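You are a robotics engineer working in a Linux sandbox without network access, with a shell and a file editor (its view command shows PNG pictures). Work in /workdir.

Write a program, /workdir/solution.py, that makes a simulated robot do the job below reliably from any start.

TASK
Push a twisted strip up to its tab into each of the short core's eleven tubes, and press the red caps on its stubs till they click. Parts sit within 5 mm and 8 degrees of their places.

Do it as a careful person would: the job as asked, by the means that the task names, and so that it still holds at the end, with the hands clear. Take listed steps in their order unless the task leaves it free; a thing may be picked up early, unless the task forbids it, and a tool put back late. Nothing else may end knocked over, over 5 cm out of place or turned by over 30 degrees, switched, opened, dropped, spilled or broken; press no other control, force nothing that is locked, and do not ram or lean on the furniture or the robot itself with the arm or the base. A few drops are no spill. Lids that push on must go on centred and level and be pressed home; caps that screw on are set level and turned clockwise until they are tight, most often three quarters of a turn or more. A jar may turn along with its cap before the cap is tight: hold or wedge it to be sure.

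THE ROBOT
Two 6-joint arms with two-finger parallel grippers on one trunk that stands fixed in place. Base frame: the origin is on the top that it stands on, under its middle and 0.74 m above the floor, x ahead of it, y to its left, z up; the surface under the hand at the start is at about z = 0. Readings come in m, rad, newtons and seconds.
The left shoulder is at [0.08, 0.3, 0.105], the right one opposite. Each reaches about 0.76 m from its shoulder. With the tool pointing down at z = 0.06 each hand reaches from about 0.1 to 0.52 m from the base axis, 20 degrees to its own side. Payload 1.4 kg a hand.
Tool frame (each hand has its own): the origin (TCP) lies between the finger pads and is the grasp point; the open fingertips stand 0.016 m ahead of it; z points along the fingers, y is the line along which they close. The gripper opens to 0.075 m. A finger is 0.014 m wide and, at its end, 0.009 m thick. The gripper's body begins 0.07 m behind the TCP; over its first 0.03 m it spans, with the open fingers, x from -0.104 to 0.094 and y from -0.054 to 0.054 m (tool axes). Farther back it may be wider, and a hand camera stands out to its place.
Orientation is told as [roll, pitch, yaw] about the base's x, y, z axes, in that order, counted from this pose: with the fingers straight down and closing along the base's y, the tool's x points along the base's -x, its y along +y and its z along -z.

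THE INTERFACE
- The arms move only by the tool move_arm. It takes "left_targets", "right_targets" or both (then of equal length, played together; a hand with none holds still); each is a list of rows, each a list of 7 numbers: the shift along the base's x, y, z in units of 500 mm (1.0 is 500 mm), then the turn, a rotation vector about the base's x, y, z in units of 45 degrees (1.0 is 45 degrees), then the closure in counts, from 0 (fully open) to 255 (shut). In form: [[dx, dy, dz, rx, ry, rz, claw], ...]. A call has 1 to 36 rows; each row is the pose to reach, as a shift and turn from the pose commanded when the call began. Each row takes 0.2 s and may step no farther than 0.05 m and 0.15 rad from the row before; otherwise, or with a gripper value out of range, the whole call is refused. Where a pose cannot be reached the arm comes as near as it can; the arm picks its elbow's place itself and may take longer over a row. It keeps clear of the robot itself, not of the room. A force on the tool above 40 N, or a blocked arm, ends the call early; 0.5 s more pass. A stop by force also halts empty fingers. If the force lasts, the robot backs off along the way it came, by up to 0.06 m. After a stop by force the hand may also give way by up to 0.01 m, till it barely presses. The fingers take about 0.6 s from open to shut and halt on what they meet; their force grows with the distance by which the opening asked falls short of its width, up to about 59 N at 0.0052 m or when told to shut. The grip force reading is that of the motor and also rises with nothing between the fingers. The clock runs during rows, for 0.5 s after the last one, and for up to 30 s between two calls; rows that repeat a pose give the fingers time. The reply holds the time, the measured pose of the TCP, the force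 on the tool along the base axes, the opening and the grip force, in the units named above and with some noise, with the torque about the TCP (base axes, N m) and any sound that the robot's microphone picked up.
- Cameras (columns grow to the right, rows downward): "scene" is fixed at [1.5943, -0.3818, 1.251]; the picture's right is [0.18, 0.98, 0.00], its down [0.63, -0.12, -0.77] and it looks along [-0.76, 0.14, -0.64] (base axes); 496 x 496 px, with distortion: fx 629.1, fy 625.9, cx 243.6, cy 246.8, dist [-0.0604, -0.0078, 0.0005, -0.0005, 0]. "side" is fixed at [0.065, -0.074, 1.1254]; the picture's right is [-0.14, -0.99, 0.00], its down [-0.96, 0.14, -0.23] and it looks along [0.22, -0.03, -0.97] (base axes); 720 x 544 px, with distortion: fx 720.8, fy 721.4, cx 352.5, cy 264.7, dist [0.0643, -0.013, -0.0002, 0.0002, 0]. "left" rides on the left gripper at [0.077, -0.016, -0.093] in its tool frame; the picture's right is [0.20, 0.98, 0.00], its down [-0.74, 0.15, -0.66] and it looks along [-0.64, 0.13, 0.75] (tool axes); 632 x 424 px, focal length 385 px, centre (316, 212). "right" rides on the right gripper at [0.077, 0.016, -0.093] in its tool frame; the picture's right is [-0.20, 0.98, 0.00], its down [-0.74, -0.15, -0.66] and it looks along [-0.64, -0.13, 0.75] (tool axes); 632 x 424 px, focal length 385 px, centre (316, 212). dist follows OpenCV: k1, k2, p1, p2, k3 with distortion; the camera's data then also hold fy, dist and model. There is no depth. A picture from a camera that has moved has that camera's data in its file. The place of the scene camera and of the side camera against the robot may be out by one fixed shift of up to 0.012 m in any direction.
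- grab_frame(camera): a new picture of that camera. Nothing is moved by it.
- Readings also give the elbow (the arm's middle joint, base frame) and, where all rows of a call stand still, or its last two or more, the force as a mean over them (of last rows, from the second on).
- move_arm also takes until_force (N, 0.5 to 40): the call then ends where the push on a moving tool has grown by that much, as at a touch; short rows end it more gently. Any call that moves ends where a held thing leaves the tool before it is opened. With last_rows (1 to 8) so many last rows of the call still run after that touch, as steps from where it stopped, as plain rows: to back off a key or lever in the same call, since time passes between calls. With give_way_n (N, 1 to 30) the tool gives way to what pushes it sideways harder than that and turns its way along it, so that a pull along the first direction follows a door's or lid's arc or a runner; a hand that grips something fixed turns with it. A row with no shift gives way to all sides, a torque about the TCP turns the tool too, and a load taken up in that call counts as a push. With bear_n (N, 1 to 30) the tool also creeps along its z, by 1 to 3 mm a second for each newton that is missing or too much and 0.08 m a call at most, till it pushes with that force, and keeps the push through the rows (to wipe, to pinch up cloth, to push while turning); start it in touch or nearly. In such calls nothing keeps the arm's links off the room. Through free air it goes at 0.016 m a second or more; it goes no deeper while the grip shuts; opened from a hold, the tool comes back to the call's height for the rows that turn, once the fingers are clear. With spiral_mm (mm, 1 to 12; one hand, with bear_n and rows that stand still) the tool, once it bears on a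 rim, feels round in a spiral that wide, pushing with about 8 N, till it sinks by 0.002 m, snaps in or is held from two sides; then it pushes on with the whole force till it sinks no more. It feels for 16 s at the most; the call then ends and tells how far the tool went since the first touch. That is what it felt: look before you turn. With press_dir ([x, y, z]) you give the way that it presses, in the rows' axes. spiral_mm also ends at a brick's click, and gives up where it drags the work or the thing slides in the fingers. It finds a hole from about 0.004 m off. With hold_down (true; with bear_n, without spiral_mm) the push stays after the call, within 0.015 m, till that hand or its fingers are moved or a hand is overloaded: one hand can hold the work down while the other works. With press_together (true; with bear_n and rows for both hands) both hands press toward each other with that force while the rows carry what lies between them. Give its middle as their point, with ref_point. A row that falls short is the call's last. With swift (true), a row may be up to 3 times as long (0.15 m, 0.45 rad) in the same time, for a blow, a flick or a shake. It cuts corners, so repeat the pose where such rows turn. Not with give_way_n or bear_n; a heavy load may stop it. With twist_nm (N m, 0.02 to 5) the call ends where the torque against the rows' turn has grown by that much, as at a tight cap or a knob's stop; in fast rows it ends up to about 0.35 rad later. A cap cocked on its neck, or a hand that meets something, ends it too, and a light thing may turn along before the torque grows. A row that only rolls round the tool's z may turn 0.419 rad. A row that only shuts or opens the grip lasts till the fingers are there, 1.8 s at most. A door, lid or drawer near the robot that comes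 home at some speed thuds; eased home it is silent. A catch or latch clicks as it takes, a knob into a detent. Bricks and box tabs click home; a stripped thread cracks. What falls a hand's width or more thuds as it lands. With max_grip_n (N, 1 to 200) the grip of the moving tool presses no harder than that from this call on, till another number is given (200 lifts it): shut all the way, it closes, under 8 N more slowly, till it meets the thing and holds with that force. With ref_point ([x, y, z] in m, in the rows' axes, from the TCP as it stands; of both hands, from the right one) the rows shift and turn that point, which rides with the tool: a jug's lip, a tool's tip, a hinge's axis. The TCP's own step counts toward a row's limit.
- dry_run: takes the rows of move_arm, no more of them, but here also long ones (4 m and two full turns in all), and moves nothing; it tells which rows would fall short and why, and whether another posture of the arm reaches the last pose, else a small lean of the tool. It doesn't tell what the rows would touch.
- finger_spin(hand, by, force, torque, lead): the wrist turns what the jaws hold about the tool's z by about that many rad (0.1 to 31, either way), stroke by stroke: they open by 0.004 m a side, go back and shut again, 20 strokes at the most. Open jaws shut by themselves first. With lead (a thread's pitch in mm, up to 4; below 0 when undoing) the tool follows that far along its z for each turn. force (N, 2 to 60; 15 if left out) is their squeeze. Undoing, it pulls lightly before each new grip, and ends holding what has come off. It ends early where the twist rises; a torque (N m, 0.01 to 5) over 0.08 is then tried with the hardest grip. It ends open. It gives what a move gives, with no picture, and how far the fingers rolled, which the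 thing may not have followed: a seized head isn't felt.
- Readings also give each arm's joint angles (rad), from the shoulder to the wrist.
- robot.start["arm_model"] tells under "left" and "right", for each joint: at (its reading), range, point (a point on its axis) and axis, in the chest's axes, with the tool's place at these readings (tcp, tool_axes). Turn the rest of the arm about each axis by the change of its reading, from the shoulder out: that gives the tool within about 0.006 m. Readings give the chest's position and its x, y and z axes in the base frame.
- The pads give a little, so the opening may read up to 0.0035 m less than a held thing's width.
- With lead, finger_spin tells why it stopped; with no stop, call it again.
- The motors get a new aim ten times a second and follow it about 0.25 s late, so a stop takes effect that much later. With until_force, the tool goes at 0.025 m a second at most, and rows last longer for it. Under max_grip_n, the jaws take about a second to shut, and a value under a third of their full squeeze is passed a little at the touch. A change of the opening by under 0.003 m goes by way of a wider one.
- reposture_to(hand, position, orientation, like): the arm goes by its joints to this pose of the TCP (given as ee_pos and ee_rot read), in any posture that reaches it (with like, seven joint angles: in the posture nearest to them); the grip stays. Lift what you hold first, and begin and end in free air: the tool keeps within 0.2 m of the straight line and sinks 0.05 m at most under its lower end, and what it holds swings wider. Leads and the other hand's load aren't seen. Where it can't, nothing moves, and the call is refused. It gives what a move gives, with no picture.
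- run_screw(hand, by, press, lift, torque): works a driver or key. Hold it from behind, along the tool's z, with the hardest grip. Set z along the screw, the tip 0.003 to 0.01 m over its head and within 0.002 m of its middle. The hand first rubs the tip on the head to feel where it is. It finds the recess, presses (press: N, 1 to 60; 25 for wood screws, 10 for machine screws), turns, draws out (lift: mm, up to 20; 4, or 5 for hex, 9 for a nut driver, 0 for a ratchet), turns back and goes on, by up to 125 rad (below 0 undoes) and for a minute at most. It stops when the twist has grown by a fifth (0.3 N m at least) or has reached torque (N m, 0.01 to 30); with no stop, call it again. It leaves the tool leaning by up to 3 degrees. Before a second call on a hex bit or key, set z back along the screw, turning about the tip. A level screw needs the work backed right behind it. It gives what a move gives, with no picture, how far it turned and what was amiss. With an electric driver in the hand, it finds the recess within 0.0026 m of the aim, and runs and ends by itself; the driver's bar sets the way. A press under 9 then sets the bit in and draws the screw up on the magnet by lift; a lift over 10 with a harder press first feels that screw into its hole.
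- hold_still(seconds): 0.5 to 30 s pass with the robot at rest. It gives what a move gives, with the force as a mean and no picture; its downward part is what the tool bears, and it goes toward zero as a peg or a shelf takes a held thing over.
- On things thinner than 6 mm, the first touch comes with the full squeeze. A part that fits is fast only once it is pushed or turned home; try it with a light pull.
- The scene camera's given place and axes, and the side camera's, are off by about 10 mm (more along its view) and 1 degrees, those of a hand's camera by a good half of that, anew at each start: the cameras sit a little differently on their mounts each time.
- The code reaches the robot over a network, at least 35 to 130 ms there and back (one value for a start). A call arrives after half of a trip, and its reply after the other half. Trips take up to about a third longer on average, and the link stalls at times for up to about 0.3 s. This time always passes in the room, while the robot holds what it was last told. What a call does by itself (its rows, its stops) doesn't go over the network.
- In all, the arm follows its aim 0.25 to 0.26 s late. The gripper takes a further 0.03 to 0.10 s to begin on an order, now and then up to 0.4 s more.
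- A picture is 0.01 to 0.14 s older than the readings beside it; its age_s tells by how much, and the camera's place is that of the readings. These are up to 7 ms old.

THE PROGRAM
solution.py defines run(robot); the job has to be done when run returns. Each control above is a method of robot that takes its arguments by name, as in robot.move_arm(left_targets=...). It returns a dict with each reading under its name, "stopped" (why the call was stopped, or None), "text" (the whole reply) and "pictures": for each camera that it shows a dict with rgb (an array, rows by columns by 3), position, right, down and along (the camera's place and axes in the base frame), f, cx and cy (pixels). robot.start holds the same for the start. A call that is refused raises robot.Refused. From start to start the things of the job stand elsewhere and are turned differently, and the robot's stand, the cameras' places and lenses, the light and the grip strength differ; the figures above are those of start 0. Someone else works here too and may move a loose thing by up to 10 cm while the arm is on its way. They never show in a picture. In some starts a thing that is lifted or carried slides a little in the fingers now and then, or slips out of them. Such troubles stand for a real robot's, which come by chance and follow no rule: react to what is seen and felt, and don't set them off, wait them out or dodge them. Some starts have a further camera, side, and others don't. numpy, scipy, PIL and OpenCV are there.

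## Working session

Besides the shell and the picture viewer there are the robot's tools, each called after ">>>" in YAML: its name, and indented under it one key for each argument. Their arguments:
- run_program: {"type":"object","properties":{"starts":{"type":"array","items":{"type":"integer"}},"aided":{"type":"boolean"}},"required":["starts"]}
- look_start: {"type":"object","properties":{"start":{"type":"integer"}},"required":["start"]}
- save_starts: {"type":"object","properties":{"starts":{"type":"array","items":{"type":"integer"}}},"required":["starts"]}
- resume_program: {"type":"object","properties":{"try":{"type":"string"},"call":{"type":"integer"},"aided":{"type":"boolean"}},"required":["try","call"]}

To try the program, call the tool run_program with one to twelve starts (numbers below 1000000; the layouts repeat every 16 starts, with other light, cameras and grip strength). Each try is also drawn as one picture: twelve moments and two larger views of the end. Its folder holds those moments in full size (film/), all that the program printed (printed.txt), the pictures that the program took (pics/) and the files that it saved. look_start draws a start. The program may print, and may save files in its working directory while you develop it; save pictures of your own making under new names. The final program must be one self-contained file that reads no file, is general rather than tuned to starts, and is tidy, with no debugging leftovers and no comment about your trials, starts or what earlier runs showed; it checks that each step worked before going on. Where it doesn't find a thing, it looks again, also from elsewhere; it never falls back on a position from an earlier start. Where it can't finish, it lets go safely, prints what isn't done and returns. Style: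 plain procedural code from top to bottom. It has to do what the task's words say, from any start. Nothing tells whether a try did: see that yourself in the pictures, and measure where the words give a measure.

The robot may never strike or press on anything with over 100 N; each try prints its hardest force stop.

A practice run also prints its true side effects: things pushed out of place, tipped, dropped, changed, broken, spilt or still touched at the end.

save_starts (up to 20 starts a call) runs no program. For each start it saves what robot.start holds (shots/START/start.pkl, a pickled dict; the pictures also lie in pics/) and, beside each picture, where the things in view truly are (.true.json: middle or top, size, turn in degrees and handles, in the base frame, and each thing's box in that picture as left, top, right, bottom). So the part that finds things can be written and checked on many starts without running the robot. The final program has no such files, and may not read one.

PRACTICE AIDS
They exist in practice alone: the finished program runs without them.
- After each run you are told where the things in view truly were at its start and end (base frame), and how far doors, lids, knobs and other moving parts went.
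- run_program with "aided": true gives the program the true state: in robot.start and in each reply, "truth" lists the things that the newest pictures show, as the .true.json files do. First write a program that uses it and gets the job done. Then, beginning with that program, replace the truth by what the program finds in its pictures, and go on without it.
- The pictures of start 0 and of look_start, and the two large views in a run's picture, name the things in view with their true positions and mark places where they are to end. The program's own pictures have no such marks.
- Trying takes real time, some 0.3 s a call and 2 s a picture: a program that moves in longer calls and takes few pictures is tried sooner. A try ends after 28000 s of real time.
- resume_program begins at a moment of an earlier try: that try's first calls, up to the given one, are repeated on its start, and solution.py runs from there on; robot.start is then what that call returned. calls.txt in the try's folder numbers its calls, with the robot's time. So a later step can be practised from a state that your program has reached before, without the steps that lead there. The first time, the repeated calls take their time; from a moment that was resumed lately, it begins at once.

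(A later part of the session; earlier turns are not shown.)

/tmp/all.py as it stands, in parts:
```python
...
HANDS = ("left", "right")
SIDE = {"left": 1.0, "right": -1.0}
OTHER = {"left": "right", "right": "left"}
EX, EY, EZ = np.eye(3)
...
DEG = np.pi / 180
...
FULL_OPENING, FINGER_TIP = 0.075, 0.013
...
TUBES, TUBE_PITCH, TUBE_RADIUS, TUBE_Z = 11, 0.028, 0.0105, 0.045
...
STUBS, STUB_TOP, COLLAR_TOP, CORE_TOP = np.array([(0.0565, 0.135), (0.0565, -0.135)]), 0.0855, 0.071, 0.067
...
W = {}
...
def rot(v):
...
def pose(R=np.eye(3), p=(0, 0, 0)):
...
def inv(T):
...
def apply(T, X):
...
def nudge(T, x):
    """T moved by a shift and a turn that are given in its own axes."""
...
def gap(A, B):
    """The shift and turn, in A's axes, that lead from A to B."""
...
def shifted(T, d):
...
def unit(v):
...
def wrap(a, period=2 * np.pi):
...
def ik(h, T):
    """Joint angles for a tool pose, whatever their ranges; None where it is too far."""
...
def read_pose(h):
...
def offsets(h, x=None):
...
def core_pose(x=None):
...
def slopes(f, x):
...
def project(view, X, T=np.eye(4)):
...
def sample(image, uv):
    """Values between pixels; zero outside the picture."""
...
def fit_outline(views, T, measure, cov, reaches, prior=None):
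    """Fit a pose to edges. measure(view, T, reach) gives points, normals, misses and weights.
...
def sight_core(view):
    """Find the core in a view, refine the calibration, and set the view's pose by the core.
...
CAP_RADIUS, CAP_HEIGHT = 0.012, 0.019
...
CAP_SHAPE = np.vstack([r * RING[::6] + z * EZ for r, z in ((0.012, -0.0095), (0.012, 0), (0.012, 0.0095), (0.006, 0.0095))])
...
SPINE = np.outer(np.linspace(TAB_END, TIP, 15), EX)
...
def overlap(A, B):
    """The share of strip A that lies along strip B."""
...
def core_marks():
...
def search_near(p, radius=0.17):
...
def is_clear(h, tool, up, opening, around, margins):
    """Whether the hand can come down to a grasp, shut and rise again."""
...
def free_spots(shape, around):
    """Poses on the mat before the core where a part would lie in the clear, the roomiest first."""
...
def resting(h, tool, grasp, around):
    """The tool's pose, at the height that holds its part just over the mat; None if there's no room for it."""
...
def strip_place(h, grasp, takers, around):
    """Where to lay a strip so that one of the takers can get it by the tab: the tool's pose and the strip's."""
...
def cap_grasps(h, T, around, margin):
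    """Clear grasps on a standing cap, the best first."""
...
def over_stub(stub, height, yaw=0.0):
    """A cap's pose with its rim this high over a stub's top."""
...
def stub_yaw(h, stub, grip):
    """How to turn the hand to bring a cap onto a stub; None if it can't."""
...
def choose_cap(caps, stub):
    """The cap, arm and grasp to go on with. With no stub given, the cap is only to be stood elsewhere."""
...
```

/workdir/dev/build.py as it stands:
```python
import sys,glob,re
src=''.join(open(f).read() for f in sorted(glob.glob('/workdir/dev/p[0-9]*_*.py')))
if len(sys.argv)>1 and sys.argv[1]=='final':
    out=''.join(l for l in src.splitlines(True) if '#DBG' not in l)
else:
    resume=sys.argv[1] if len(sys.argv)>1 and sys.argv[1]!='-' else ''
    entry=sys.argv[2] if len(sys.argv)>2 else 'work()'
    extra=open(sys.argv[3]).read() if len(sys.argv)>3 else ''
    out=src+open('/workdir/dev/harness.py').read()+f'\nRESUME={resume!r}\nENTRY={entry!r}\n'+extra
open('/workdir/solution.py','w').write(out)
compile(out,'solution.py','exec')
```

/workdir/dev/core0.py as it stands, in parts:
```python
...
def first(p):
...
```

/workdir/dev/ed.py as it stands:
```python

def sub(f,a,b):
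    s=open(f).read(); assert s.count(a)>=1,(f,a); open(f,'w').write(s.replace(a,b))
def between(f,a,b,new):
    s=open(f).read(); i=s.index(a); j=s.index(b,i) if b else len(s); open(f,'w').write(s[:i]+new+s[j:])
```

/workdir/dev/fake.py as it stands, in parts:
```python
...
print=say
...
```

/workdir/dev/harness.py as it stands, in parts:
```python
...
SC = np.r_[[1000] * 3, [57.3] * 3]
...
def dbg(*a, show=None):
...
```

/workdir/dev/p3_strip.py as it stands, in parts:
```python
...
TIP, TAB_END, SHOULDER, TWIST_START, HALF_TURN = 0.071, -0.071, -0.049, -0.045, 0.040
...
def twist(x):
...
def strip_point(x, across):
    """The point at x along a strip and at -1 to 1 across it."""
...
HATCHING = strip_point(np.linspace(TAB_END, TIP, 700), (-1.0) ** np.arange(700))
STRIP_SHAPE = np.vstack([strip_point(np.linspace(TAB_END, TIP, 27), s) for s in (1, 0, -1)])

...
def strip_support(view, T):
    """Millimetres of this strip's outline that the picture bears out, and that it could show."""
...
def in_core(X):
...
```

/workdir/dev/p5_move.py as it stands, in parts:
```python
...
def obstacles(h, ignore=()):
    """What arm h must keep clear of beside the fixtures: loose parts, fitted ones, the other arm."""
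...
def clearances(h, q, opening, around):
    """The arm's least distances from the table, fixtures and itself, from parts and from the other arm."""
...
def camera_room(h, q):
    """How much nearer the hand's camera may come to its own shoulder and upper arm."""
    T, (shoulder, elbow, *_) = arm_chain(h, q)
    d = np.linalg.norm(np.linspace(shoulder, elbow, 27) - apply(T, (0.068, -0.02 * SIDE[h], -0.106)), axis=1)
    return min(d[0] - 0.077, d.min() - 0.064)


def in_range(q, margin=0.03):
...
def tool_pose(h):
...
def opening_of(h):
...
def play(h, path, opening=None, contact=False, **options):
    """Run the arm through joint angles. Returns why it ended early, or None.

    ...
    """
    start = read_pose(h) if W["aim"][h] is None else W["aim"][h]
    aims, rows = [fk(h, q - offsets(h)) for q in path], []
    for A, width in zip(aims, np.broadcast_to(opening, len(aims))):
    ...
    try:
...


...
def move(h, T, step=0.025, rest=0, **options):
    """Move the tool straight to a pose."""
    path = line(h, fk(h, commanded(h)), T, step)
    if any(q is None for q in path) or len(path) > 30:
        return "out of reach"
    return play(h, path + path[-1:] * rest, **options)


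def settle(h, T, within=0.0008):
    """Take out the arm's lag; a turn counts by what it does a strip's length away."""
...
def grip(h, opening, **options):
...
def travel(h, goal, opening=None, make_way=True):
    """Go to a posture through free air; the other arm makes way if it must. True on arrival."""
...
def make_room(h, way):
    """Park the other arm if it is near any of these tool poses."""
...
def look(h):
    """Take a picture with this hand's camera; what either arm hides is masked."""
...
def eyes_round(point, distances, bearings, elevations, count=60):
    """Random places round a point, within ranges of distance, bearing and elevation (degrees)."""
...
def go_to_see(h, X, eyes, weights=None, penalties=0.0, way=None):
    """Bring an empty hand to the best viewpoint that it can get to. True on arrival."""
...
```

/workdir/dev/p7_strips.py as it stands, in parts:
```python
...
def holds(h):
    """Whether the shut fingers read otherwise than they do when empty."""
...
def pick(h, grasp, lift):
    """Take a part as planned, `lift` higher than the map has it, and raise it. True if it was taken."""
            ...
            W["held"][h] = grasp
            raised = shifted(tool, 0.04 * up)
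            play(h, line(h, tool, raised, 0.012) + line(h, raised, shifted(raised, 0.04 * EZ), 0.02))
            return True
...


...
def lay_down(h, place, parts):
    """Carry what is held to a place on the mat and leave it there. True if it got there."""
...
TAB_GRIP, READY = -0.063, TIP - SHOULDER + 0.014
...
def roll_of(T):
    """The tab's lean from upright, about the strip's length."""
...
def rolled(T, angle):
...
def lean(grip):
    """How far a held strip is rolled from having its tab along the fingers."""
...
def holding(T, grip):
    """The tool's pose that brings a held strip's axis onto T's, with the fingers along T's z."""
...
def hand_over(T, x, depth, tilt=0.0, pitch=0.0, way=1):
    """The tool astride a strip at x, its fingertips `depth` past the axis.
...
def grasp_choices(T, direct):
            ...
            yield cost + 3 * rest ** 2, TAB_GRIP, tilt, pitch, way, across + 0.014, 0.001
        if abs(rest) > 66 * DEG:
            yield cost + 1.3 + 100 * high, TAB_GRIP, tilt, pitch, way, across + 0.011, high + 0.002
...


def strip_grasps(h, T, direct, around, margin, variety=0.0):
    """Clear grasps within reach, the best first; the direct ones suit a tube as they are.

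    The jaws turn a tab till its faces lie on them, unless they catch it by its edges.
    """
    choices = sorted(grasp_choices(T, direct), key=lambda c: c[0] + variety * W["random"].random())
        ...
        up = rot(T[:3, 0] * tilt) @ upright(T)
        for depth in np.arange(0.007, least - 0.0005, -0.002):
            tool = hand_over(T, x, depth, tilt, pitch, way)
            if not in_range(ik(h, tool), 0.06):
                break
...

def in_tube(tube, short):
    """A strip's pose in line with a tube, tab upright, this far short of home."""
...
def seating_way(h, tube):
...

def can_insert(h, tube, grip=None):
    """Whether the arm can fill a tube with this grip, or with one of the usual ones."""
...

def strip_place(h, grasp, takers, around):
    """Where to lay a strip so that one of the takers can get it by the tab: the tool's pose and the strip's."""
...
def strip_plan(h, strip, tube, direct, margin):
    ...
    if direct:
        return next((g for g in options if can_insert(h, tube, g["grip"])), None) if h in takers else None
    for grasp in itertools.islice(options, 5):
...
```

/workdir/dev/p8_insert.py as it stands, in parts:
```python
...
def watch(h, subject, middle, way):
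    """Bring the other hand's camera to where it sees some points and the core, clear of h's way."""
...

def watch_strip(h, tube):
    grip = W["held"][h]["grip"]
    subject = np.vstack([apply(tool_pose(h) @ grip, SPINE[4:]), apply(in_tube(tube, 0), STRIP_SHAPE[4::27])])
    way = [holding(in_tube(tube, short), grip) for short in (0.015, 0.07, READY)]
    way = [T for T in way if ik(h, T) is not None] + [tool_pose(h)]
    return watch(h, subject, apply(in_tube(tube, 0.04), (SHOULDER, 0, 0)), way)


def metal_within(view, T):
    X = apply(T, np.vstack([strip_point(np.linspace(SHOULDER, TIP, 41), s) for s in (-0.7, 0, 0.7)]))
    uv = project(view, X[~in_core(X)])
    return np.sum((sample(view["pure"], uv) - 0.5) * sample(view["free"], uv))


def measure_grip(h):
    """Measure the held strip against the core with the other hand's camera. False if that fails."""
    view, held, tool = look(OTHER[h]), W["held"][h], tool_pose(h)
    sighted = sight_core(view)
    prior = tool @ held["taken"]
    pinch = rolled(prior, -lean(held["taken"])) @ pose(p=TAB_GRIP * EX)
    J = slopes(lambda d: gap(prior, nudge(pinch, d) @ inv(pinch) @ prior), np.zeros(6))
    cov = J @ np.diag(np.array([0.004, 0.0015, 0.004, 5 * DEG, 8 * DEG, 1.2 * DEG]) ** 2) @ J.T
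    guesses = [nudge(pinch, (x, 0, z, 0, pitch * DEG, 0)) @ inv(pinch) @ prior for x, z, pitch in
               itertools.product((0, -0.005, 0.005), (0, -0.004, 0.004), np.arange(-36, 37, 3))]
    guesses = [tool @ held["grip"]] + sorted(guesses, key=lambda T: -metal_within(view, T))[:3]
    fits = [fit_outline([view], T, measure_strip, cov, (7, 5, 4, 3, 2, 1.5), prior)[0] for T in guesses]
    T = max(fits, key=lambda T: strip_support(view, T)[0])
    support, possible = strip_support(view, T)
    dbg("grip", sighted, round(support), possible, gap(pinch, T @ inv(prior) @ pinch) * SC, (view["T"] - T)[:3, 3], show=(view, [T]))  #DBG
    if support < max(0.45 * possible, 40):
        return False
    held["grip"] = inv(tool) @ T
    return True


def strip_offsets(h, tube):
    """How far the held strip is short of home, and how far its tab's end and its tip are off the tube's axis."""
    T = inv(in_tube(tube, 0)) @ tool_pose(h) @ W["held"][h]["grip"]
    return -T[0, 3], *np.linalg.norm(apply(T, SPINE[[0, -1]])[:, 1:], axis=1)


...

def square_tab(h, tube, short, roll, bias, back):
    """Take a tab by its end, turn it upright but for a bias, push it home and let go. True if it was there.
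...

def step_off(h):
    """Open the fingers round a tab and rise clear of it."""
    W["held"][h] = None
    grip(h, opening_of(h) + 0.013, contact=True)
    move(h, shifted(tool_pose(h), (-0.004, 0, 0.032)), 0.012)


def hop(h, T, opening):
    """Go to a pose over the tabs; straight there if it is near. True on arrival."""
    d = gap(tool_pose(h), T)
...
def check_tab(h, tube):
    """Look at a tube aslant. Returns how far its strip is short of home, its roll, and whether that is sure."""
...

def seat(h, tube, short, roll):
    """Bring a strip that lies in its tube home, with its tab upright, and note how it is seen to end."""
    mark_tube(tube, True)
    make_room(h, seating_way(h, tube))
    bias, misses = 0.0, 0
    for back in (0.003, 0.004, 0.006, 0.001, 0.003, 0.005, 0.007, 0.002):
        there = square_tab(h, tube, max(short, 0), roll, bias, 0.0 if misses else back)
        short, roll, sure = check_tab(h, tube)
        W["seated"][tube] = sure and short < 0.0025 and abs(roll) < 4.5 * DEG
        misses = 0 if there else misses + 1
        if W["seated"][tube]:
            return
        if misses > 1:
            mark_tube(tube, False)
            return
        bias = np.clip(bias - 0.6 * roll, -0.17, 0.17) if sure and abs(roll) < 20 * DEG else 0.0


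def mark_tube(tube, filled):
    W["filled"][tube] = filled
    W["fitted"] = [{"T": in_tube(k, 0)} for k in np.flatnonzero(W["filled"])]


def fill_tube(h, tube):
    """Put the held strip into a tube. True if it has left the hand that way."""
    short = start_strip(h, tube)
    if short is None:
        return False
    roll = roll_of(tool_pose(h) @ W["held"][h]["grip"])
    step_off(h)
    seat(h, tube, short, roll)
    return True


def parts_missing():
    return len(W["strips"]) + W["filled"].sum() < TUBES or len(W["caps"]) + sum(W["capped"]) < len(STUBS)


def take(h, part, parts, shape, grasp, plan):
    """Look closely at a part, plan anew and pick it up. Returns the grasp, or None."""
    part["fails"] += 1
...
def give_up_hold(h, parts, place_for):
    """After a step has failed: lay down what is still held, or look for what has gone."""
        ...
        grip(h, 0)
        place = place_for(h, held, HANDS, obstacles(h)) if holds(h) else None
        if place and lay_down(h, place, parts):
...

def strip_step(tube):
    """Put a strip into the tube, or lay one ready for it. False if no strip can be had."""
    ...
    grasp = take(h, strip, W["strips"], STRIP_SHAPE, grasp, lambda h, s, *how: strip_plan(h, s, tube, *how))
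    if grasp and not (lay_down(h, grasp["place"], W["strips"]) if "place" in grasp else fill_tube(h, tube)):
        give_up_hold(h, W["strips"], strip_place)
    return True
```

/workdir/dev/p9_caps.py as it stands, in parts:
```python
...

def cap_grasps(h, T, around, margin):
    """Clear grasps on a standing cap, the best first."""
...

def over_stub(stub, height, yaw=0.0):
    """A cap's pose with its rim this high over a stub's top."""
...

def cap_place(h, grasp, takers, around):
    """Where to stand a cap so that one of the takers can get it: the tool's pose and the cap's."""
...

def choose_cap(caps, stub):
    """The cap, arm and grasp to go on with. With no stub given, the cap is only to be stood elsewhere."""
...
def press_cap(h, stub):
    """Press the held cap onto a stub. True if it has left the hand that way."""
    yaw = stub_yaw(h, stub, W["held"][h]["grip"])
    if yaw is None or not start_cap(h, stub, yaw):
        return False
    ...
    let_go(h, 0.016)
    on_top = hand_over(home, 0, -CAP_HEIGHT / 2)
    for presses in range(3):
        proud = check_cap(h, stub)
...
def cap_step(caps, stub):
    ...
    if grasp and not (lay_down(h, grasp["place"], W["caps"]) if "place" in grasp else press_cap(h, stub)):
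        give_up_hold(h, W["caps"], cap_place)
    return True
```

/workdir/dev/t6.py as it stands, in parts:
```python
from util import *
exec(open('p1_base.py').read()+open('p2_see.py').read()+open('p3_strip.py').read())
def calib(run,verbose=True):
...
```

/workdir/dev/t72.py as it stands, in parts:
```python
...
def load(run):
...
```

View /workdir/v/m.png

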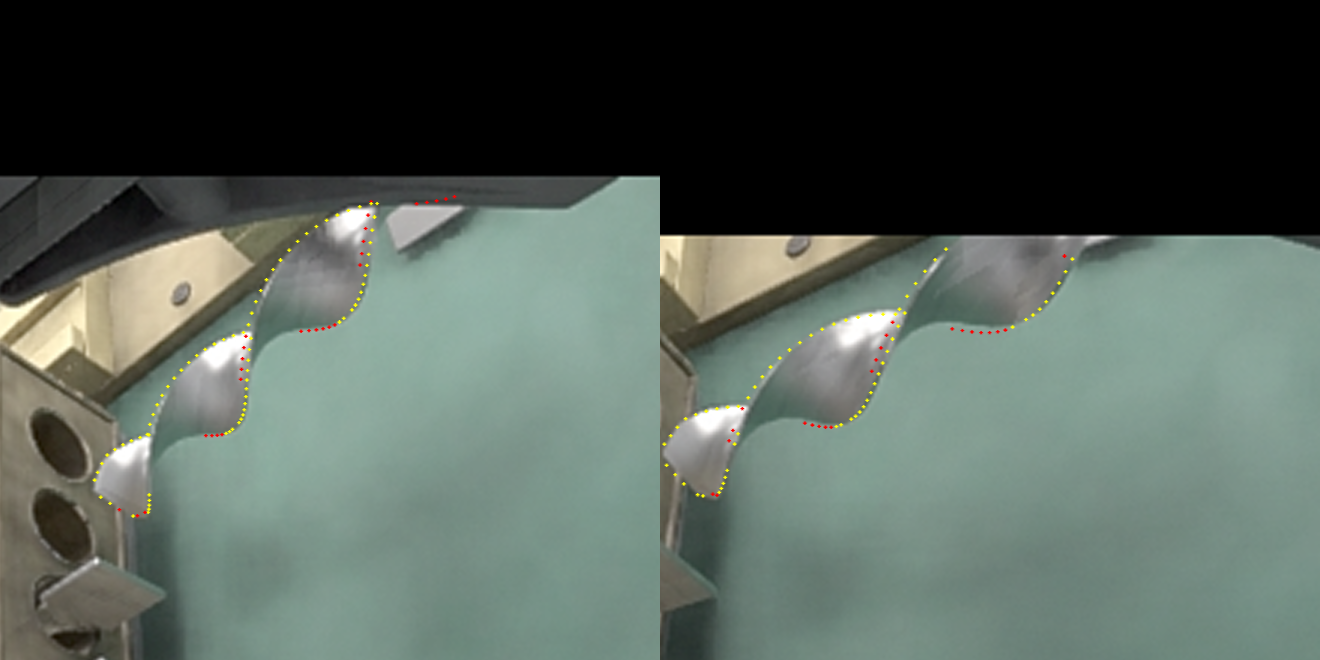

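```bash
cd /workdir/dev; python - <<'EOF'
from ed import *
between('p8_insert.py','def watch_strip(h, tube):','def square_tab(','''def watch_strip(h, tube):
    subject = np.vstack([apply(tool_pose(h) @ W["held"][h]["grip"], SPINE[2:]),
                         apply(in_tube(tube, 0), STRIP_SHAPE[4::27])])
    way = [inserting(h, tube, short) for short in (0.015, 0.07, READY)]
    way = [T for T in way if ik(h, T) is not None] + [tool_pose(h)]
    return watch(h, subject, apply(in_tube(tube, 0.04), (SHOULDER, 0, 0)), way)


def inserting(h, tube, short):
    """The tool's pose that holds its strip on the tube's axis, this far short of home."""
    return holding(rolled(in_tube(tube, short), W["held"][h]["roll"]), W["held"][h]["grip"])


def metal_within(view, T):
    X = apply(T, STRIP_FACE)
    uv = project(view, X[~in_core(X)])
    return np.sum((sample(view["pure"], uv) - 0.5) * sample(view["free"], uv))


def fit_about(view, prior, pivot, moves, spreads, more=()):
    """Fit a strip that may have moved about a pivot, from the best of some moves (mm, degrees).

    Returns the share of its outline that the picture bears out, and its pose.
    """
    def moved(d):
        return nudge(pivot, d) @ inv(pivot) @ prior

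    units = np.r_[[0.001] * 3, [DEG] * 3]
    J = slopes(lambda d: gap(prior, moved(d)), np.zeros(6))
    cov = J @ np.diag((spreads * units) ** 2) @ J.T
    guesses = sorted((moved(d * units) for d in itertools.product(*moves)), key=lambda T: -metal_within(view, T))
    fits = [fit_outline([view], T, measure_strip, cov, (7, 5, 4, 3, 2, 1.5), prior)[0] for T in [*more, *guesses[:4]]]
    T = max(fits, key=lambda T: strip_support(view, T)[0])
    support, possible = strip_support(view, T)
    return support / max(possible, 100), T


def measure_grip(h):
    """Measure the held strip against the core with the other hand's camera. False if that fails.

    As a rule it can only have slid and pitched between the pads; failing that, it is sought farther off.
    """
    view, held, tool = look(OTHER[h]), W["held"][h], tool_pose(h)
    sighted = sight_core(view)
    prior = tool @ held["taken"]
    pinch = rolled(prior, -lean(held["taken"])) @ pose(p=TAB_GRIP * EX)
    moves = (0, -5, 5), (0,), (0, -4, 4), (0,), range(-36, 37, 3), (0,)
    share, T = fit_about(view, prior, pinch, moves, (4, 1.5, 4, 5, 8, 1.2), [tool @ held["grip"]])
    if share < 0.47:
        moves = (-4, 2, 8), (0,), range(-10, 21, 5), (0, -wrap(lean(held["taken"]), np.pi) / DEG), range(-36, 37, 4), (0, -8, 8)
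        wide = fit_about(view, prior, pinch, moves, (6, 2, 10, 15, 12, 5))
        dbg("wide", share, wide[0])  #DBG
        if wide[0] > max(0.45, share + 0.08):
            (share, T), held["taken"] = wide, inv(tool) @ wide[1]
    dbg("grip", sighted, share, 1, gap(pinch, T @ inv(prior) @ pinch) * SC, (view["T"] - T)[:3, 3], show=(view, [T]))  #DBG
    if share > 0.36:
        held["grip"] = inv(tool) @ T
    return share > 0.36


def strip_offsets(h, tube):
    """How far the held strip is short of home, and how far its tab's end and its tip are off the tube's axis."""
    T = inv(in_tube(tube, 0)) @ tool_pose(h) @ W["held"][h]["grip"]
    return -T[0, 3], *np.linalg.norm(apply(T, SPINE[[0, -1]])[:, 1:], axis=1)


def edge_gap(tool):
    """How far the tool can go along the tubes before its fingers' sloping backs meet the core's edge."""
    backs = [apply(inv(core_pose()) @ tool, [(-0.006, 0.003 * side, FINGER_TIP), (-0.097, 0.029 * side, -0.058)])
             for side in (1, -1)]
    return -max(np.interp(CORE_TOP - TUBE_Z, back[:, 2], back[:, 0]) for back in backs)


def slide(h, tube, short, step, **options):
    """Move the held strip onto the tube's axis, this far short of home. True unless it stopped well short."""
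    goal = inserting(h, tube, short)
    q = ik(h, goal)
    if not in_range(q) or clearances(h, q, 0.002, obstacles(h))[2] < 0:
        return False
    return not move(h, goal, step, **options) or np.linalg.norm((tool_pose(h) - goal)[:3, 3]) < 0.008


def line_up(h, tube):
    """Hold the strip just before the mouth and in line with it, as the other camera sees it. True if so."""
    for _ in range(5):
        if not holds(h) or not (measure_grip(h) or watch_strip(h, tube) and measure_grip(h)):
            return False
        short, tab_off, tip_off = strip_offsets(h, tube)
        dbg("off", short * 1000, tab_off * 1000, tip_off * 1000)  #DBG
        if not slide(h, tube, READY, 0.01):
            return False
        settle(h, inserting(h, tube, READY))
        if max(tab_off, tip_off) < 0.004:
            return True
    return False


def push_in(h, tube):
    """Push the held strip in till the fingers near the core's edge. Returns what is left to go."""
    slide(h, tube, max(0.005 - edge_gap(inserting(h, tube, 0)), 0.012), 0.005, until_force=14)
    dbg("in", 5 - edge_gap(inserting(h, tube, 0)) * 1000, strip_offsets(h, tube)[0] * 1000, opening_of(h), W["reply"][h + "_wrist_force"])  #DBG
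    return strip_offsets(h, tube)[0]


def lean_back(h, tube, short):
    """Lean the hand back about the tab, which turns in the pinch as the tube keeps its strip level."""
    held = W["held"][h]
    pinch = pose(p=apply(held["grip"], TAB_GRIP * EX))
    turn = 20 * DEG - np.arctan2(held["grip"][2, 0], -held["grip"][0, 0])
    grips = [pinch @ pose(rot(EY * angle)) @ inv(pinch) @ held["grip"] for angle in (turn + 2 * DEG, turn)]
    tools = [holding(rolled(in_tube(tube, short), held["roll"]), G) for G in grips]
    if turn < 3 * DEG or not is_roomy(h, tools[0], 0):
        return False
    make_room(h, tools)
    move(h, tools[0], 0.015, contact=True)
    held["grip"] = grips[1]
    dbg("lean", turn / DEG, gap(tools[0], tool_pose(h)) * SC, opening_of(h), W["reply"][h + "_wrist_force"])  #DBG
    return not move(h, tools[1])


def start_strip(h, tube):
    """Guide the held strip into the tube as far as the fingers let it. Returns what is left to go, or None."""
    held = W["held"][h]
    held["roll"] = hand_roll(h, tube, held["grip"]) or 0.0
    dbg("roll", held["roll"] / DEG)  #DBG
    if not (travel(h, ik(h, shifted(inserting(h, tube, READY + 0.005), 0.03 * EZ)))
            and slide(h, tube, READY + 0.005, 0.015) and watch_strip(h, tube)):
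        return None
    for _ in range(4):
        if not line_up(h, tube):
            return None
        held["taken"] = held["grip"]
        slide(h, tube, READY - 0.04, 0.005, until_force=12)
        seen = holds(h) and measure_grip(h)
        short, tab_off, tip_off = strip_offsets(h, tube)
        dbg("enter", seen, short * 1000, tab_off * 1000, tip_off * 1000, W["reply"][h + "_wrist_force"])  #DBG
        if seen and short < READY - 0.028 and tip_off < 0.005:
            short = push_in(h, tube)
            if holds(h) and 0.028 < short < 0.06 and lean_back(h, tube, short):
                short = push_in(h, tube)
            if holds(h) and short < 0.036:
                return short
        if not holds(h) or move(h, shifted(tool_pose(h), (short - READY - 0.002) * core_pose()[:3, 0]), 0.008):
            return None
    return None


''')
between('p8_insert.py','def step_off(h):','def hop(','''def step_off(h):
    """Open the fingers round a tab and rise clear of it."""
    W["held"][h] = None
    grip(h, opening_of(h) + 0.013, contact=True)
    up = unit(np.cross(core_pose()[:3, 0], tool_pose(h)[:3, 1]))
    move(h, shifted(tool_pose(h), 0.032 * up - 0.004 * EX), 0.012)


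''')
between('p8_insert.py','def seat(h, tube, short, roll):','def parts_missing','''def seat(h, tube, short, roll):
    """Bring a strip that lies in its tube home, with its tab upright, and note how it is seen to end."""
    mark_tube(tube, True)
    make_room(h, seating_way(h, tube))
    bias, misses = 0.0, 0
    for back in (0.003, 0.004, 0.006, 0.001, 0.003, 0.005, 0.007, 0.002):
        there = square_tab(h, tube, max(short, 0), roll, bias, 0.0 if misses else back)
        short, roll, sure = check_tab(h, tube)
        W["seated"][tube] = sure and short < 0.0025 and abs(roll) < 4.5 * DEG
        misses = 0 if there else misses + 1
        if W["seated"][tube]:
            return
        if misses > 1 or not sure and find_hanging(h, tube) is not None:
            mark_tube(tube, False)
            return
        bias = np.clip(bias - 0.6 * roll, -0.17, 0.17) if sure and abs(roll) < 20 * DEG else 0.0


def mark_tube(tube, filled):
    W["filled"][tube] = filled
    W["fitted"] = [{"T": in_tube(k, 0)} for k in np.flatnonzero(W["filled"])]


def find_hanging(h, tube):
    """Look at a tube from the side. Returns the pose of a strip that hangs far out of it, or None."""
    mouth = in_tube(tube, 0) @ pose(p=SHOULDER * EX)
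    X = np.vstack([apply(in_tube(tube, 0.12), SPINE)] * 2 + [apply(core_pose(), core_marks())])
    side = -1 if W["filled"][max(tube - 1, 0)] else 1
    if not go_to_see(h, X, eyes_round(apply(mouth, -0.04 * EX), (0.17, 0.26), (100 * side, 170 * side), (40, 75), 120)):
        return None
    view = look(h)
    sight_core(view)
    moves = range(-60, 36, 5), (0,), (-3,), range(0, 180, 15), (0, -4, -8, -13, -19), (0,)
    share, T = fit_about(view, in_tube(tube, 0.06), mouth, moves, (40, 2, 3, 90, 10, 4))
    dbg("hanging", share, gap(in_tube(tube, 0), T) * SC, show=(view, [T]))  #DBG
    return T if share > 0.45 and gap(T, in_tube(tube, 0))[0] > 0.03 else None


def draw_out(h, tube):
    """Take a strip that hangs far out of a tube by its tab and draw it out. True if the hand has it."""
    T = find_hanging(h, tube)
    if T is None:
        return False
    W["strips"][:] = [strip for strip in W["strips"] if overlap(strip["T"], T) < 0.3]
    out = (gap(T, in_tube(tube, 0))[0] - READY) * core_pose()[:3, 0] + 0.005 * EZ
    grasps = (g for g in strip_grasps(h, T, True, obstacles(h), 0.001)
              if hand_roll(h, tube, g["grip"]) is not None and in_range(ik(h, shifted(g["tool"], out))))
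    return any(pick(h, dict(grasp, fails=0, out=out), 0.0) for grasp in itertools.islice(grasps, 1))


def fill_tube(h, tube):
    """Put the held strip into a tube; if it is left hanging out, draw it out and begin anew."""
    for _ in range(3):
        short = start_strip(h, tube)
        if short is None and holds(h):
            return give_up_hold(h, W["strips"], strip_place)
        T = tool_pose(h) @ W["held"][h]["grip"]
        step_off(h)
        short, roll, there = check_tab(h, tube) if short is None else (short, roll_of(T), True)
        if there:
            seat(h, tube, short, roll)
        if W["filled"][tube]:
            return
        if not draw_out(h, tube):
            return search_near(T[:3, 3])
    give_up_hold(h, W["strips"], strip_place)


''')
sub('p8_insert.py','''    if grasp and not (lay_down(h, grasp["place"], W["strips"]) if "place" in grasp else fill_tube(h, tube)):
        give_up_hold(h, W["strips"], strip_place)
''','''    if grasp and "place" not in grasp:
        fill_tube(h, tube)
    elif grasp and not lay_down(h, grasp["place"], W["strips"]):
        give_up_hold(h, W["strips"], strip_place)
''')
sub('p3_strip.py','''STRIP_SHAPE = np''','''STRIP_FACE = np.vstack([strip_point(np.linspace(SHOULDER, TIP, 41), s) for s in (0.7, 0, -0.7)])
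STRIP_SHAPE = np''')
sub('p7_strips.py','''            raised = shifted(tool, 0.04 * up)
''','''            raised = shifted(tool, grasp.get("out", 0.04 * up))
''')
between('p7_strips.py','def can_insert(','def strip_place','''def is_roomy(h, tool, margin):
    """Whether the arm takes a pose with some range to spare and with its camera clear of its own shoulder."""
    q = ik(h, tool)
    return in_range(q, 0.1) and min(camera_room(h, q), camera_room(h, q - offsets(h))) > margin


def hand_roll(h, tube, grip):
    """How far the hand must lean aside to fill a tube with this grip; None if it can't do it."""
    if not all(is_roomy(h, T, 0) for T in seating_way(h, tube)):
        return None
    rolls = np.array([0, 12, 24] if abs(wrap(lean(grip), np.pi)) < 45 * DEG else [0]) * DEG * SIDE[h]
    for margin, roll in itertools.product((0.008, 0), rolls):
        if all(is_roomy(h, holding(rolled(in_tube(tube, short), roll), grip), margin) for short in (READY + 0.005, 0.015)):
            return roll
    return None


def can_insert(h, tube):
    """Whether the arm can fill a tube with one of the usual grips."""
    return any(hand_roll(h, tube, inv(hand_over(np.eye(4), TAB_GRIP, 0.004, pitch=p * DEG))) is not None for p in (15, -3))


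''')
sub('p7_strips.py','if can_insert(h, tube, g["grip"])), None)','if hand_roll(h, tube, g["grip"]) is not None), None)')
sub('p7_strips.py','''        if abs(rest) > 66 * DEG:''','''        if abs(rest) > 66 * DEG and (pitch > 10 * DEG or not direct):''')
sub('p7_strips.py','''        for depth in np.arange(0.007, least - 0.0005, -0.002):
            tool = hand_over(T, x, depth, tilt, pitch, way)
''','''        flat = x == TAB_GRIP and way == 1 and least < 0.0015
        for depth in np.arange(0.005 if flat else 0.007, least - 0.0005, -0.002):
            tool = hand_over(T, x - 0.003 * (flat and pitch < 10 * DEG), depth, tilt, pitch, way)
''')
sub('p7_strips.py','''    The jaws turn a tab till its faces lie on them, unless they catch it by its edges.
''','''    The jaws turn a tab till its faces lie on them, unless they catch it by its edges. On its faces they
    go less deep, and farther back the more upright they are, lest their sloping backs bite on the twist.
''')
sub('p5_move.py','min(d[0] - 0.077, d.min() - 0.064)','min(d[0] - 0.08, d.min() - 0.067)')
EOF
grep -n "can_insert\|flat" p*.py | cut -c1-170; cat fake.py | head -70
```

```text
p2_see.py:50:    flat = np.clip(uv, -9, 9999).reshape(-1, 2).astype(np.float32)
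p2_see.py:51:    rows = np.resize(flat, (len(flat) // 1024 + 1, 1024, 2))
p2_see.py:53:    return values[:len(flat)].reshape(uv.shape[:-1] + image.shape[2:])
p4_map.py:94:    flat = [pose(T[:3, :3], on_plane(view, project(view, T[:3, 3]), 0.01)) for T in (A, B)]
p4_map.py:95:    return max(overlap(A, B), overlap(*flat)) > 0.3 and abs(A[:3, 0] @ B[:3, 0]) > 0.95
p7_strips.py:178:        flat = x == TAB_GRIP and way == 1 and least < 0.0015
p7_strips.py:179:        for depth in np.arange(0.005 if flat else 0.007, least - 0.0005, -0.002):
p7_strips.py:180:            tool = hand_over(T, x - 0.003 * (flat and pitch < 10 * DEG), depth, tilt, pitch, way)
p7_strips.py:227:def can_insert(h, tube):
p7_strips.py:247:    around, takers = obstacles(h, [strip]), [arm for arm in HANDS if can_insert(arm, tube)]
p8_insert.py:168:    A tab that lies flat is first tipped up by one finger that comes down beside its middle.
p8_insert.py:248:    W["fitted"] = [{"T": in_tube(k, 0)} for k in np.flatnonzero(W["filled"])]
p9_main.py:57:        h = max(HANDS, key=lambda arm: can_insert(arm, tube) + SIDE[arm] * in_tube(tube, 0)[1, 3])
p9_main.py:78:    for tube in np.flatnonzero(~W["seated"]):
"""Blind kinematic stand-in for the robot: checks that the planning code runs."""
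import sys,pickle,time,json,glob,os; sys.path.insert(0,'/workdir'); os.makedirs('/tmp/f',exist_ok=True); os.chdir('/tmp/f')
import solution as S
from solution import *
print=say
def setup(s):
    st=pickle.load(open(f'/workdir/shots/{s}/start.pkl','rb')); st.pop('pictures_',None)
    tr=json.load(open(sorted(glob.glob(f'/workdir/shots/{s}/pics/*scene*.true.json'))[0]))['things']
    W.update(robot=None, reply=dict(st), random=np.random.default_rng(0), filled=np.zeros(TUBES, bool), strips=[], caps=[], fitted=[], claw=dict.fromkeys(HANDS, 0), aim=dict.fromkeys(HANDS), held=dict.fromkeys(HANDS))
    start_calibration(st); lf=[t for t in tr if t['name']=='leaflet'][0]['centre']
    rk=[t['centre'] for t in tr if t['name'][0]=='t' and t['tilt']==0][0]
    ys=[rk[1]-np.sign(rk[1]-lf[1])*(0.218+0.033*k) for k in range(6)]
    W['cal'][24:]=rk[0]+0.001,min(ys,key=lambda y:abs(y-lf[1])),0
    for t in tr:
        if t['name'][0]=='t':
            r=t['tilt']*DEG if t['tilt']>3 else 0
            W['strips'].append(dict(T=pose(rot(EZ*t['yaw']*DEG)@rot(EX*r),t['centre']),whole=True,fails=0,support=200))
        if t['name'][0]=='r': W['caps'].append(dict(T=pose(p=t['centre']),whole=True,fails=0))
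def put(h,q):
    T=fk(h,q); W['reply'][h+'_ee_pos']=T[:3,3]; W['reply'][h+'_ee_rot']=Rotation.from_matrix(T[:3,:3]@DOWN).as_euler('xyz')
if __name__=='__main__':
  for s in map(int,sys.argv[1:]):
    setup(s); t=time.time()
    for h in HANDS: assert route(h,rest_joints(h)) is not None; put(h,rest_joints(h))
    out=[]
    for _ in range(30):
        if W['filled'].all(): break
        tube=int(np.argmin(W['filled'])); job=choose_strip(tube)
        if job is None: out.append('NONE'); break
        strip,h,g=job; forget(W['strips'],strip)
        if 'place' in g:
            T=g['place'][1]; r=roll_of(T); T=rolled(T,np.sign(r+1e-9)*max(abs(r),48*DEG)-r); T[2,3]=0.009
            W['strips'].append(dict(T=T,whole=True,fails=0,support=200)); out.append(h[0]+(('e' if abs(g['info'][-1])>55 else 's') if g['info'][0]==TAB_GRIP else 'n')+('-' if g['info'][3]<0 else ''))
        else: W['filled'][tube]=True; W['fitted'].append(dict(T=in_tube(tube,0),tube=tube)); out.append(h[0].upper()+('e' if abs(g['info'][-1])>55 else ''))
    print(s,W['cal'][24:26],' '.join(out),round(time.time()-t),' '.join(''.join(h[0] for h in HANDS if can_insert(h,k)) for k in range(11)),[(x['T'][:3,3],round(heading(x['T'])/DEG),round(roll_of(x['T'])/DEG)) for x in W['strips']])
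```

```bash
cd /workdir/dev; python build.py; timeout 900 python fake.py 6 7 8 9 10 2>&1 | cut -c1-260; python - <<'EOF'
import pickle,glob
for n in (739,749,751,760,775):
    f=f'/workdir/runs/022_start25/pic{n:04d}.pkl'
    try: print(n,[(t['centre'],t['tilt']) for t in pickle.load(open(f,'rb'))['truth'] if t['name'][0]=='r'])
    except Exception as e: print(n,'-')
EOF
python /workdir/mont.py 3 0.5 /workdir/runs/022_start25/d0739_close.jpg /workdir/runs/022_start25/d0749_close.jpg /workdir/runs/022_start25/d0751_scan.jpg
```

```text
6 [ 0.36  -0.156] R L rn- L L R R rs- R Re ln- Re ls- R rs- R 21 lr lr lr lr r r r r r r r []
7 [ 0.36  -0.156] ln- Le L rs- R R R R R R R rs- R rn R 17 lr lr lr lr r r r r r r r []
8 [ 0.31  -0.106] L L L R R R R ln- R ln- R ln R rs- R 29 lr lr lr lr lr lr lr r r r r []
9 [0.36  0.144] L L L L L L L R R R rn R 5 l l l l l l l lr lr lr lr []
10 [ 0.31  -0.106] L R L L R R R ls- R le- Re ln- ln- R rs- R 22 lr lr lr lr lr lr lr r r r r []
739 [([0.174, 0.019, 0.01], 0), ([0.415, 0.28, 0.081], 0)]
749 [([0.234, -0.006, 0.01], 0), ([0.415, 0.28, 0.081], 0)]
751 [([0.234, -0.006, 0.01], 0), ([0.415, 0.28, 0.081], 0)]
760 -
775 [([0.234, -0.006, 0.01], 0), ([0.415, 0.28, 0.081], 0)]
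```

View /workdir/v/m.png

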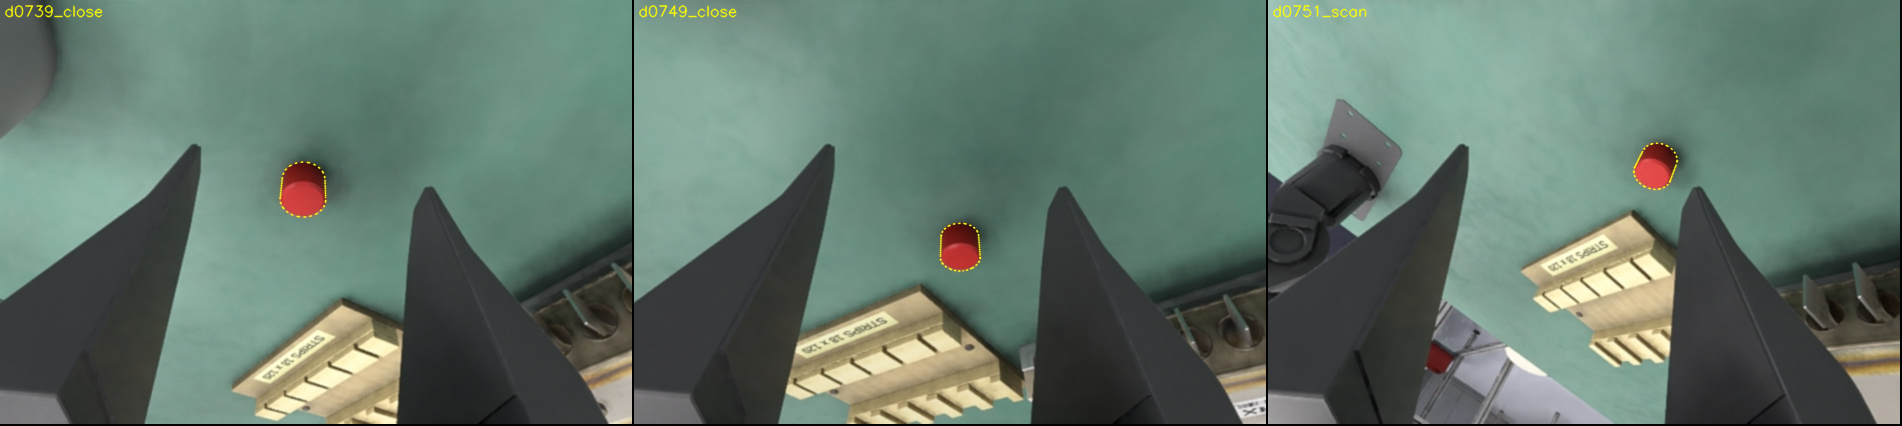

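```bash
cd /workdir/dev; tail -n 5 /workdir/runs/022_start25/dbg.txt; cat > t84.py <<'EOF'
from lab import *
W.update(pickle.load(open('/workdir/runs/022_start25/state0751.pkl','rb')))
print([(c['T'][:3,3],c['whole'],c['fails']) for c in W['caps']],[(c['T'][:3,3]) for c in W['strips']], W['capped'])
cap=W['caps'][0]
usual = inv(hand_over(np.eye(4), 0, 0.002, pitch=10 * DEG))
print([stub_yaw(h,1,usual) for h in HANDS], over_stub(1,0)[:3,3], tool_pose('left')[:3,3], tool_pose('right')[:3,3])
for h in HANDS:
    G=list(itertools.islice(cap_grasps(h,cap['T'],obstacles(h,[cap]),0.003),12))
    print(h,[(g['info'],stub_yaw(h,1,g['grip'])) for g in G])
print(choose_cap(W['caps'],1))
EOF
python t84.py
```

```text
775 checkpoint; sim 1386.0 real 1516 cpu 312
797 checkpoint; sim 1463.1 real 1601 cpu 346
822 checkpoint; sim 1550.7 real 1706 cpu 386
Not done: the right stub has no cap.
824 checkpoint; sim 1561.6 real 1716 cpu 386
[(array([ 0.231, -0.007,  0.01 ]), np.True_, 0)] [] [True, False]
[None, None] [0.415 0.012 0.095] [0.181 0.051 0.133] [ 0.264 -0.299  0.292]
left [((10, -30, 0.046), None), ((10, -45, 0.046), None), ((10, -15, 0.046), None), ((10, -60, 0.046), None), ((10, 0, 0.046), None), ((0, -30, 0.046), None), ((10, -75, 0.046), None), ((10, 15, 0.046), None), ((10, -30, 0.036), None), ((0, -45, 0.046), None), ((0, -15, 0.046), None), ((10, -90, 0.046), None)]
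right [((10, 30, 0.046), None), ((10, 15, 0.046), None), ((10, 45, 0.046), None), ((10, 0, 0.046), None), ((10, 60, 0.046), None), ((0, 30, 0.046), None), ((10, -15, 0.046), None), ((10, 75, 0.046), None), ((10, 30, 0.036), None), ((0, 15, 0.046), None), ((0, 45, 0.046), None), ((10, -30, 0.046), None)]
None
```

```bash
cd /workdir/dev; cat >> t84.py <<'EOF'
for h in HANDS:
  for p in (10,20,30):
    G=inv(hand_over(np.eye(4), 0, 0.002, pitch=p * DEG))
    for yaw in (-60,-30,0,30,60):
        qs = [ik(h, over_stub(1, height, yaw*DEG) @ inv(G)) for height in (0.04, 0.01, -0.02)]
        print(h,p,yaw,[q is not None and bool(in_range(q,0.1)) for q in qs],qs[0],None if qs[1] is None else clearances(h, qs[1], 0.04, obstacles(h)))
EOF
python t84.py | tail -n 30
```

```text
left 10 -60 [False, False, True] None [-0.005  0.048  0.191]
left 10 -30 [False, False, True] None [-0.005  0.049  0.198]
left 10 0 [False, False, True] None [-0.005  0.048  0.205]
left 10 30 [False, False, True] None [-0.005  0.048  0.187]
left 10 60 [False, False, False] None [-0.005  0.049  0.175]
left 20 -60 [True, True, True] [-0.666  0.614  0.932  1.269  0.126  0.356] [0.011 0.047 0.212]
left 20 -30 [True, True, True] [-0.688  0.601  0.956  1.241 -0.057 -0.159] [0.011 0.048 0.204]
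left 20 0 [True, True, True] [-0.708  0.659  0.852  1.361 -0.225 -0.682] [0.011 0.047 0.192]
left 20 30 [False, False, True] [-0.72   0.816  0.569  1.642 -0.33  -1.229] [0.003 0.047 0.181]
left 20 60 [False, False, False] None [-0.002  0.048  0.168]
left 30 -60 [True, True, True] [-0.638  0.408  1.289  0.957  0.198  0.356] [0.01  0.046 0.236]
left 30 -30 [True, True, True] [-0.701  0.387  1.322  0.916 -0.091 -0.158] [0.01  0.046 0.217]
left 30 0 [True, True, True] [-0.757  0.478  1.176  1.092 -0.352 -0.69 ] [0.012 0.046 0.187]
left 30 30 [False, True, True] [-0.788  0.703  0.795  1.498 -0.505 -1.278] [0.008 0.046 0.157]
left 30 60 [False, False, False] None None
right 10 -60 [False, False, False] None None
right 10 -30 [False, False, False] None None
right 10 0 [False, False, False] None None
right 10 30 [False, False, True] None None
right 10 60 [False, False, True] None None
right 20 -60 [False, False, False] None None
right 20 -30 [False, False, True] None [-0.007  0.048 -0.005]
right 20 0 [False, True, True] [0.749 0.786 0.633 1.462 0.234 0.714] [ 0.005  0.047 -0.035]
right 20 30 [True, True, True] [0.73  0.701 0.789 1.309 0.069 0.19 ] [0.009 0.047 0.003]
right 20 60 [True, True, True] [ 0.709  0.713  0.768  1.331 -0.115 -0.323] [0.008 0.048 0.02 ]
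right 30 -60 [False, False, False] None None
right 30 -30 [False, False, True] [0.826 0.872 0.491 1.65  0.509 1.312] [ 0.001  0.046 -0.021]
right 30 0 [True, True, True] [0.798 0.565 1.041 1.151 0.364 0.722] [ 0.012  0.046 -0.03 ]
right 30 30 [True, True, True] [0.745 0.46  1.217 0.951 0.108 0.189] [ 0.01   0.046 -0.006]
right 30 60 [True, True, True] [ 0.684  0.475  1.192  0.98  -0.181 -0.322] [0.01  0.047 0.017]
```

```bash
cd /workdir/runs; grep -H "held thing\|thud" 01[0-9]*/dbg.txt 022*/dbg.txt | sed 's/dbg.txt//' | cut -c1-170 | head -30; grep -H "give up False" 01[0-9]*/dbg.txt 022*/dbg.txt | cut -c1-100
```

```text
017_start17/:84   >> stopped in row 5 (left hand): the held thing left the tool; the commanded pose is now the measured one
017_start21/:117   >> stopped in row 5 (left hand): the held thing left the tool; the commanded pose is now the measured one
017_start21/:608   >> stopped in row 17 (left hand): the held thing left the tool; the commanded pose is now the measured one
017_start21/:634   >> stopped in row 4 (left hand): the held thing left the tool; the commanded pose is now the measured one
019_start29/:282   >> stopped in row 5 (right hand): the held thing left the tool; the commanded pose is now the measured one
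022_start18/:338   >> head pan, tilt: [-0.066, 1.04] | stopped in row 15 (right hand): the held thing left the tool; the commanded pose is now the measured one
022_start45/:697   >> stopped in row 8 (right hand): the held thing left the tool; the commanded pose is now the measured one
017_start21/dbg.txt:608 give up False [0.231,0.134,0.082] 
017_start21/dbg.txt:634 give up False [0.2,0.035,0.031] 
019_start29/dbg.txt:282 give up False [0.197,-0.125,0.084] 
022_start18/dbg.txt:338 give up False [0.357,-0.231,0.098] 
```

```bash
cd /workdir/dev; python - <<'EOF'
from ed import *
between('p9_caps.py','def cap_grasps(','def over_stub','''CAP_PITCHES = np.arange(0, 51, 10) * DEG


def cap_grasps(h, T, around, margin, pitches):
    """Clear grasps on a standing cap, the best first."""
    natural = np.arctan2(T[1, 3] - 0.3 * SIDE[h], T[0, 3] - 0.06) / 2
    choices = itertools.product(pitches, np.arange(-180, 180, 15) * DEG, (0.046, 0.036))
    for pitch, yaw, opening in sorted(choices, key=lambda c: 3 * abs(c[0] - 0.15) + abs(wrap(c[1] - natural)) / 2 - 40 * c[2]):
        S = pose(rot(EZ * yaw), T[:3, 3])
        tool = hand_over(S, 0, 0.002, pitch=pitch)
        if is_clear(h, tool, EZ, opening, around, (max(margin, 0.001), margin)):
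            yield {"tool": tool, "up": EZ, "opening": opening, "shape": CAP_SHAPE, "pitch": pitch,
                   "info": (round(pitch / DEG), round(yaw / DEG), opening),  #DBG
                   "grip": inv(tool) @ S, "grips": (inv(tool) @ S,) * 2}


''')
between('p9_caps.py','def cap_place(','def choose_cap','''def stub_pitches(h, stub):
    """The pitches of the hand with which an arm can bring a cap onto a stub, or onto none in particular."""
    return [pitch for pitch in CAP_PITCHES
            if stub is None or stub_yaw(h, stub, inv(hand_over(np.eye(4), 0, 0.002, pitch=pitch))) is not None]


def cap_place(h, grasp, stub, around):
    """Where to stand a cap so that it can be taken to the stub from there: the tool's pose and the cap's."""
    pitches = {arm: stub_pitches(arm, stub) for arm in HANDS}
    for S in itertools.islice(free_spots(CAP_SHAPE * 1.6, around), 150):
        tool = resting(h, S @ inv(grasp["grip"]), grasp, around)
        if tool is not None and any(next(cap_grasps(arm, S, around, 0.008, pitches[arm]), None) for arm in HANDS):
            return tool, tool @ grasp["grip"]
    return None


def cap_plan(h, cap, stub, direct, margin):
    """A grasp that brings the cap to the stub, or else one with a place to stand it; or None."""
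    around = obstacles(h, [cap])
    if direct:
        return None if stub is None else next(cap_grasps(h, cap["T"], around, margin, stub_pitches(h, stub)), None)
    for grasp in itertools.islice(cap_grasps(h, cap["T"], around, margin, CAP_PITCHES), 3):
        place = cap_place(h, grasp, stub, around)
        if place:
            return dict(grasp, place=place)
    return None


''')
sub('p9_caps.py','''    yaw = stub_yaw(h, stub, W["held"][h]["grip"])
    if yaw''','''    yaw, pitch = stub_yaw(h, stub, W["held"][h]["grip"]), W["held"][h]["pitch"]
    if yaw''')
sub('p9_caps.py','''    on_top = hand_over(home, 0, -CAP_HEIGHT / 2)
''','''    on_top = hand_over(home, 0.007 * np.cos(pitch), -CAP_HEIGHT / 2 - 0.007 * np.sin(pitch), pitch=pitch)
''')
sub('p9_caps.py','''give_up_hold(h, W["caps"], cap_place)''','''give_up_hold(h, W["caps"], lambda held, around: cap_place(h, held, None, around))''')
s=open('p8_insert.py').read()
s=s.replace('give_up_hold(h, W["strips"], strip_place)','give_up_strip(h)')
s=s.replace('place_for(h, held, HANDS, obstacles(h))','place_for(held, obstacles(h))')
s=s.replace('''def strip_step(tube):''','''def give_up_strip(h):
    give_up_hold(h, W["strips"], lambda held, around: strip_place(h, held, HANDS, around))


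def strip_step(tube):''')
open('p8_insert.py','w').write(s)
sub('p5_move.py','''    start = read_pose(h) if W["aim"][h] is None else W["aim"][h]
''','''    if any(q is None for q in path) or len(path) > 36:
        return "out of reach"
    start = read_pose(h) if W["aim"][h] is None else W["aim"][h]
''')
sub('p5_move.py','''    if any(q is None for q in path) or len(path) > 30:
        return "out of reach"
    return play(h, path + path''','''    return play(h, path + path''')
EOF
cat > t84.py <<'EOF'
from lab import *
W.update(pickle.load(open('/workdir/runs/022_start25/state0751.pkl','rb')))
t=time.time(); j=choose_cap(W['caps'],1); print(j[1],j[2]['info'],'place' in j[2],time.time()-t)
for cx,cy in ((0.36,-0.156),(0.36,-0.106),(0.36,-0.05),(0.36,0),(0.36,0.05),(0.36,0.144),(0.375,0.13),(0.31,-0.106),(0.31,0.1)):
    W['cal'][24:]=cx,cy,0
    print(cx,cy,[[np.round(np.array(stub_pitches(h,s))/DEG).astype(int).tolist() for h in HANDS] for s in (0,1)])
EOF
python t84.py
```

```text
right (20, 30, 0.046) False 0.04892587661743164
0.36 -0.156 [[[20, 30, 40, 50], [20, 30, 40, 50]], [[], [10, 20, 30, 40, 50]]]
0.36 -0.106 [[[20, 30, 40, 50], [20, 30, 40, 50]], [[], [10, 20, 30, 40, 50]]]
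0.36 -0.05 [[[20, 30, 40, 50], [30, 40, 50]], [[50], [10, 20, 30, 40, 50]]]
0.36 0 [[[10, 20, 30, 40, 50], [40, 50]], [[40, 50], [10, 20, 30, 40, 50]]]
0.36 0.05 [[[10, 20, 30, 40, 50], [50]], [[30, 40, 50], [20, 30, 40, 50]]]
0.36 0.144 [[[10, 20, 30, 40, 50], []], [[20, 30, 40, 50], [20, 30, 40, 50]]]
0.375 0.13 [[[10, 20, 30, 40, 50], []], [[20, 30, 40, 50], [20, 30, 40, 50]]]
0.31 -0.106 [[[10, 20, 30, 40, 50], [20, 30, 40, 50]], [[], [0, 10, 20, 30, 40, 50]]]
0.31 0.1 [[[0, 10, 20, 30, 40, 50], [50]], [[20, 30, 40, 50], [10, 20, 30, 40, 50]]]
```

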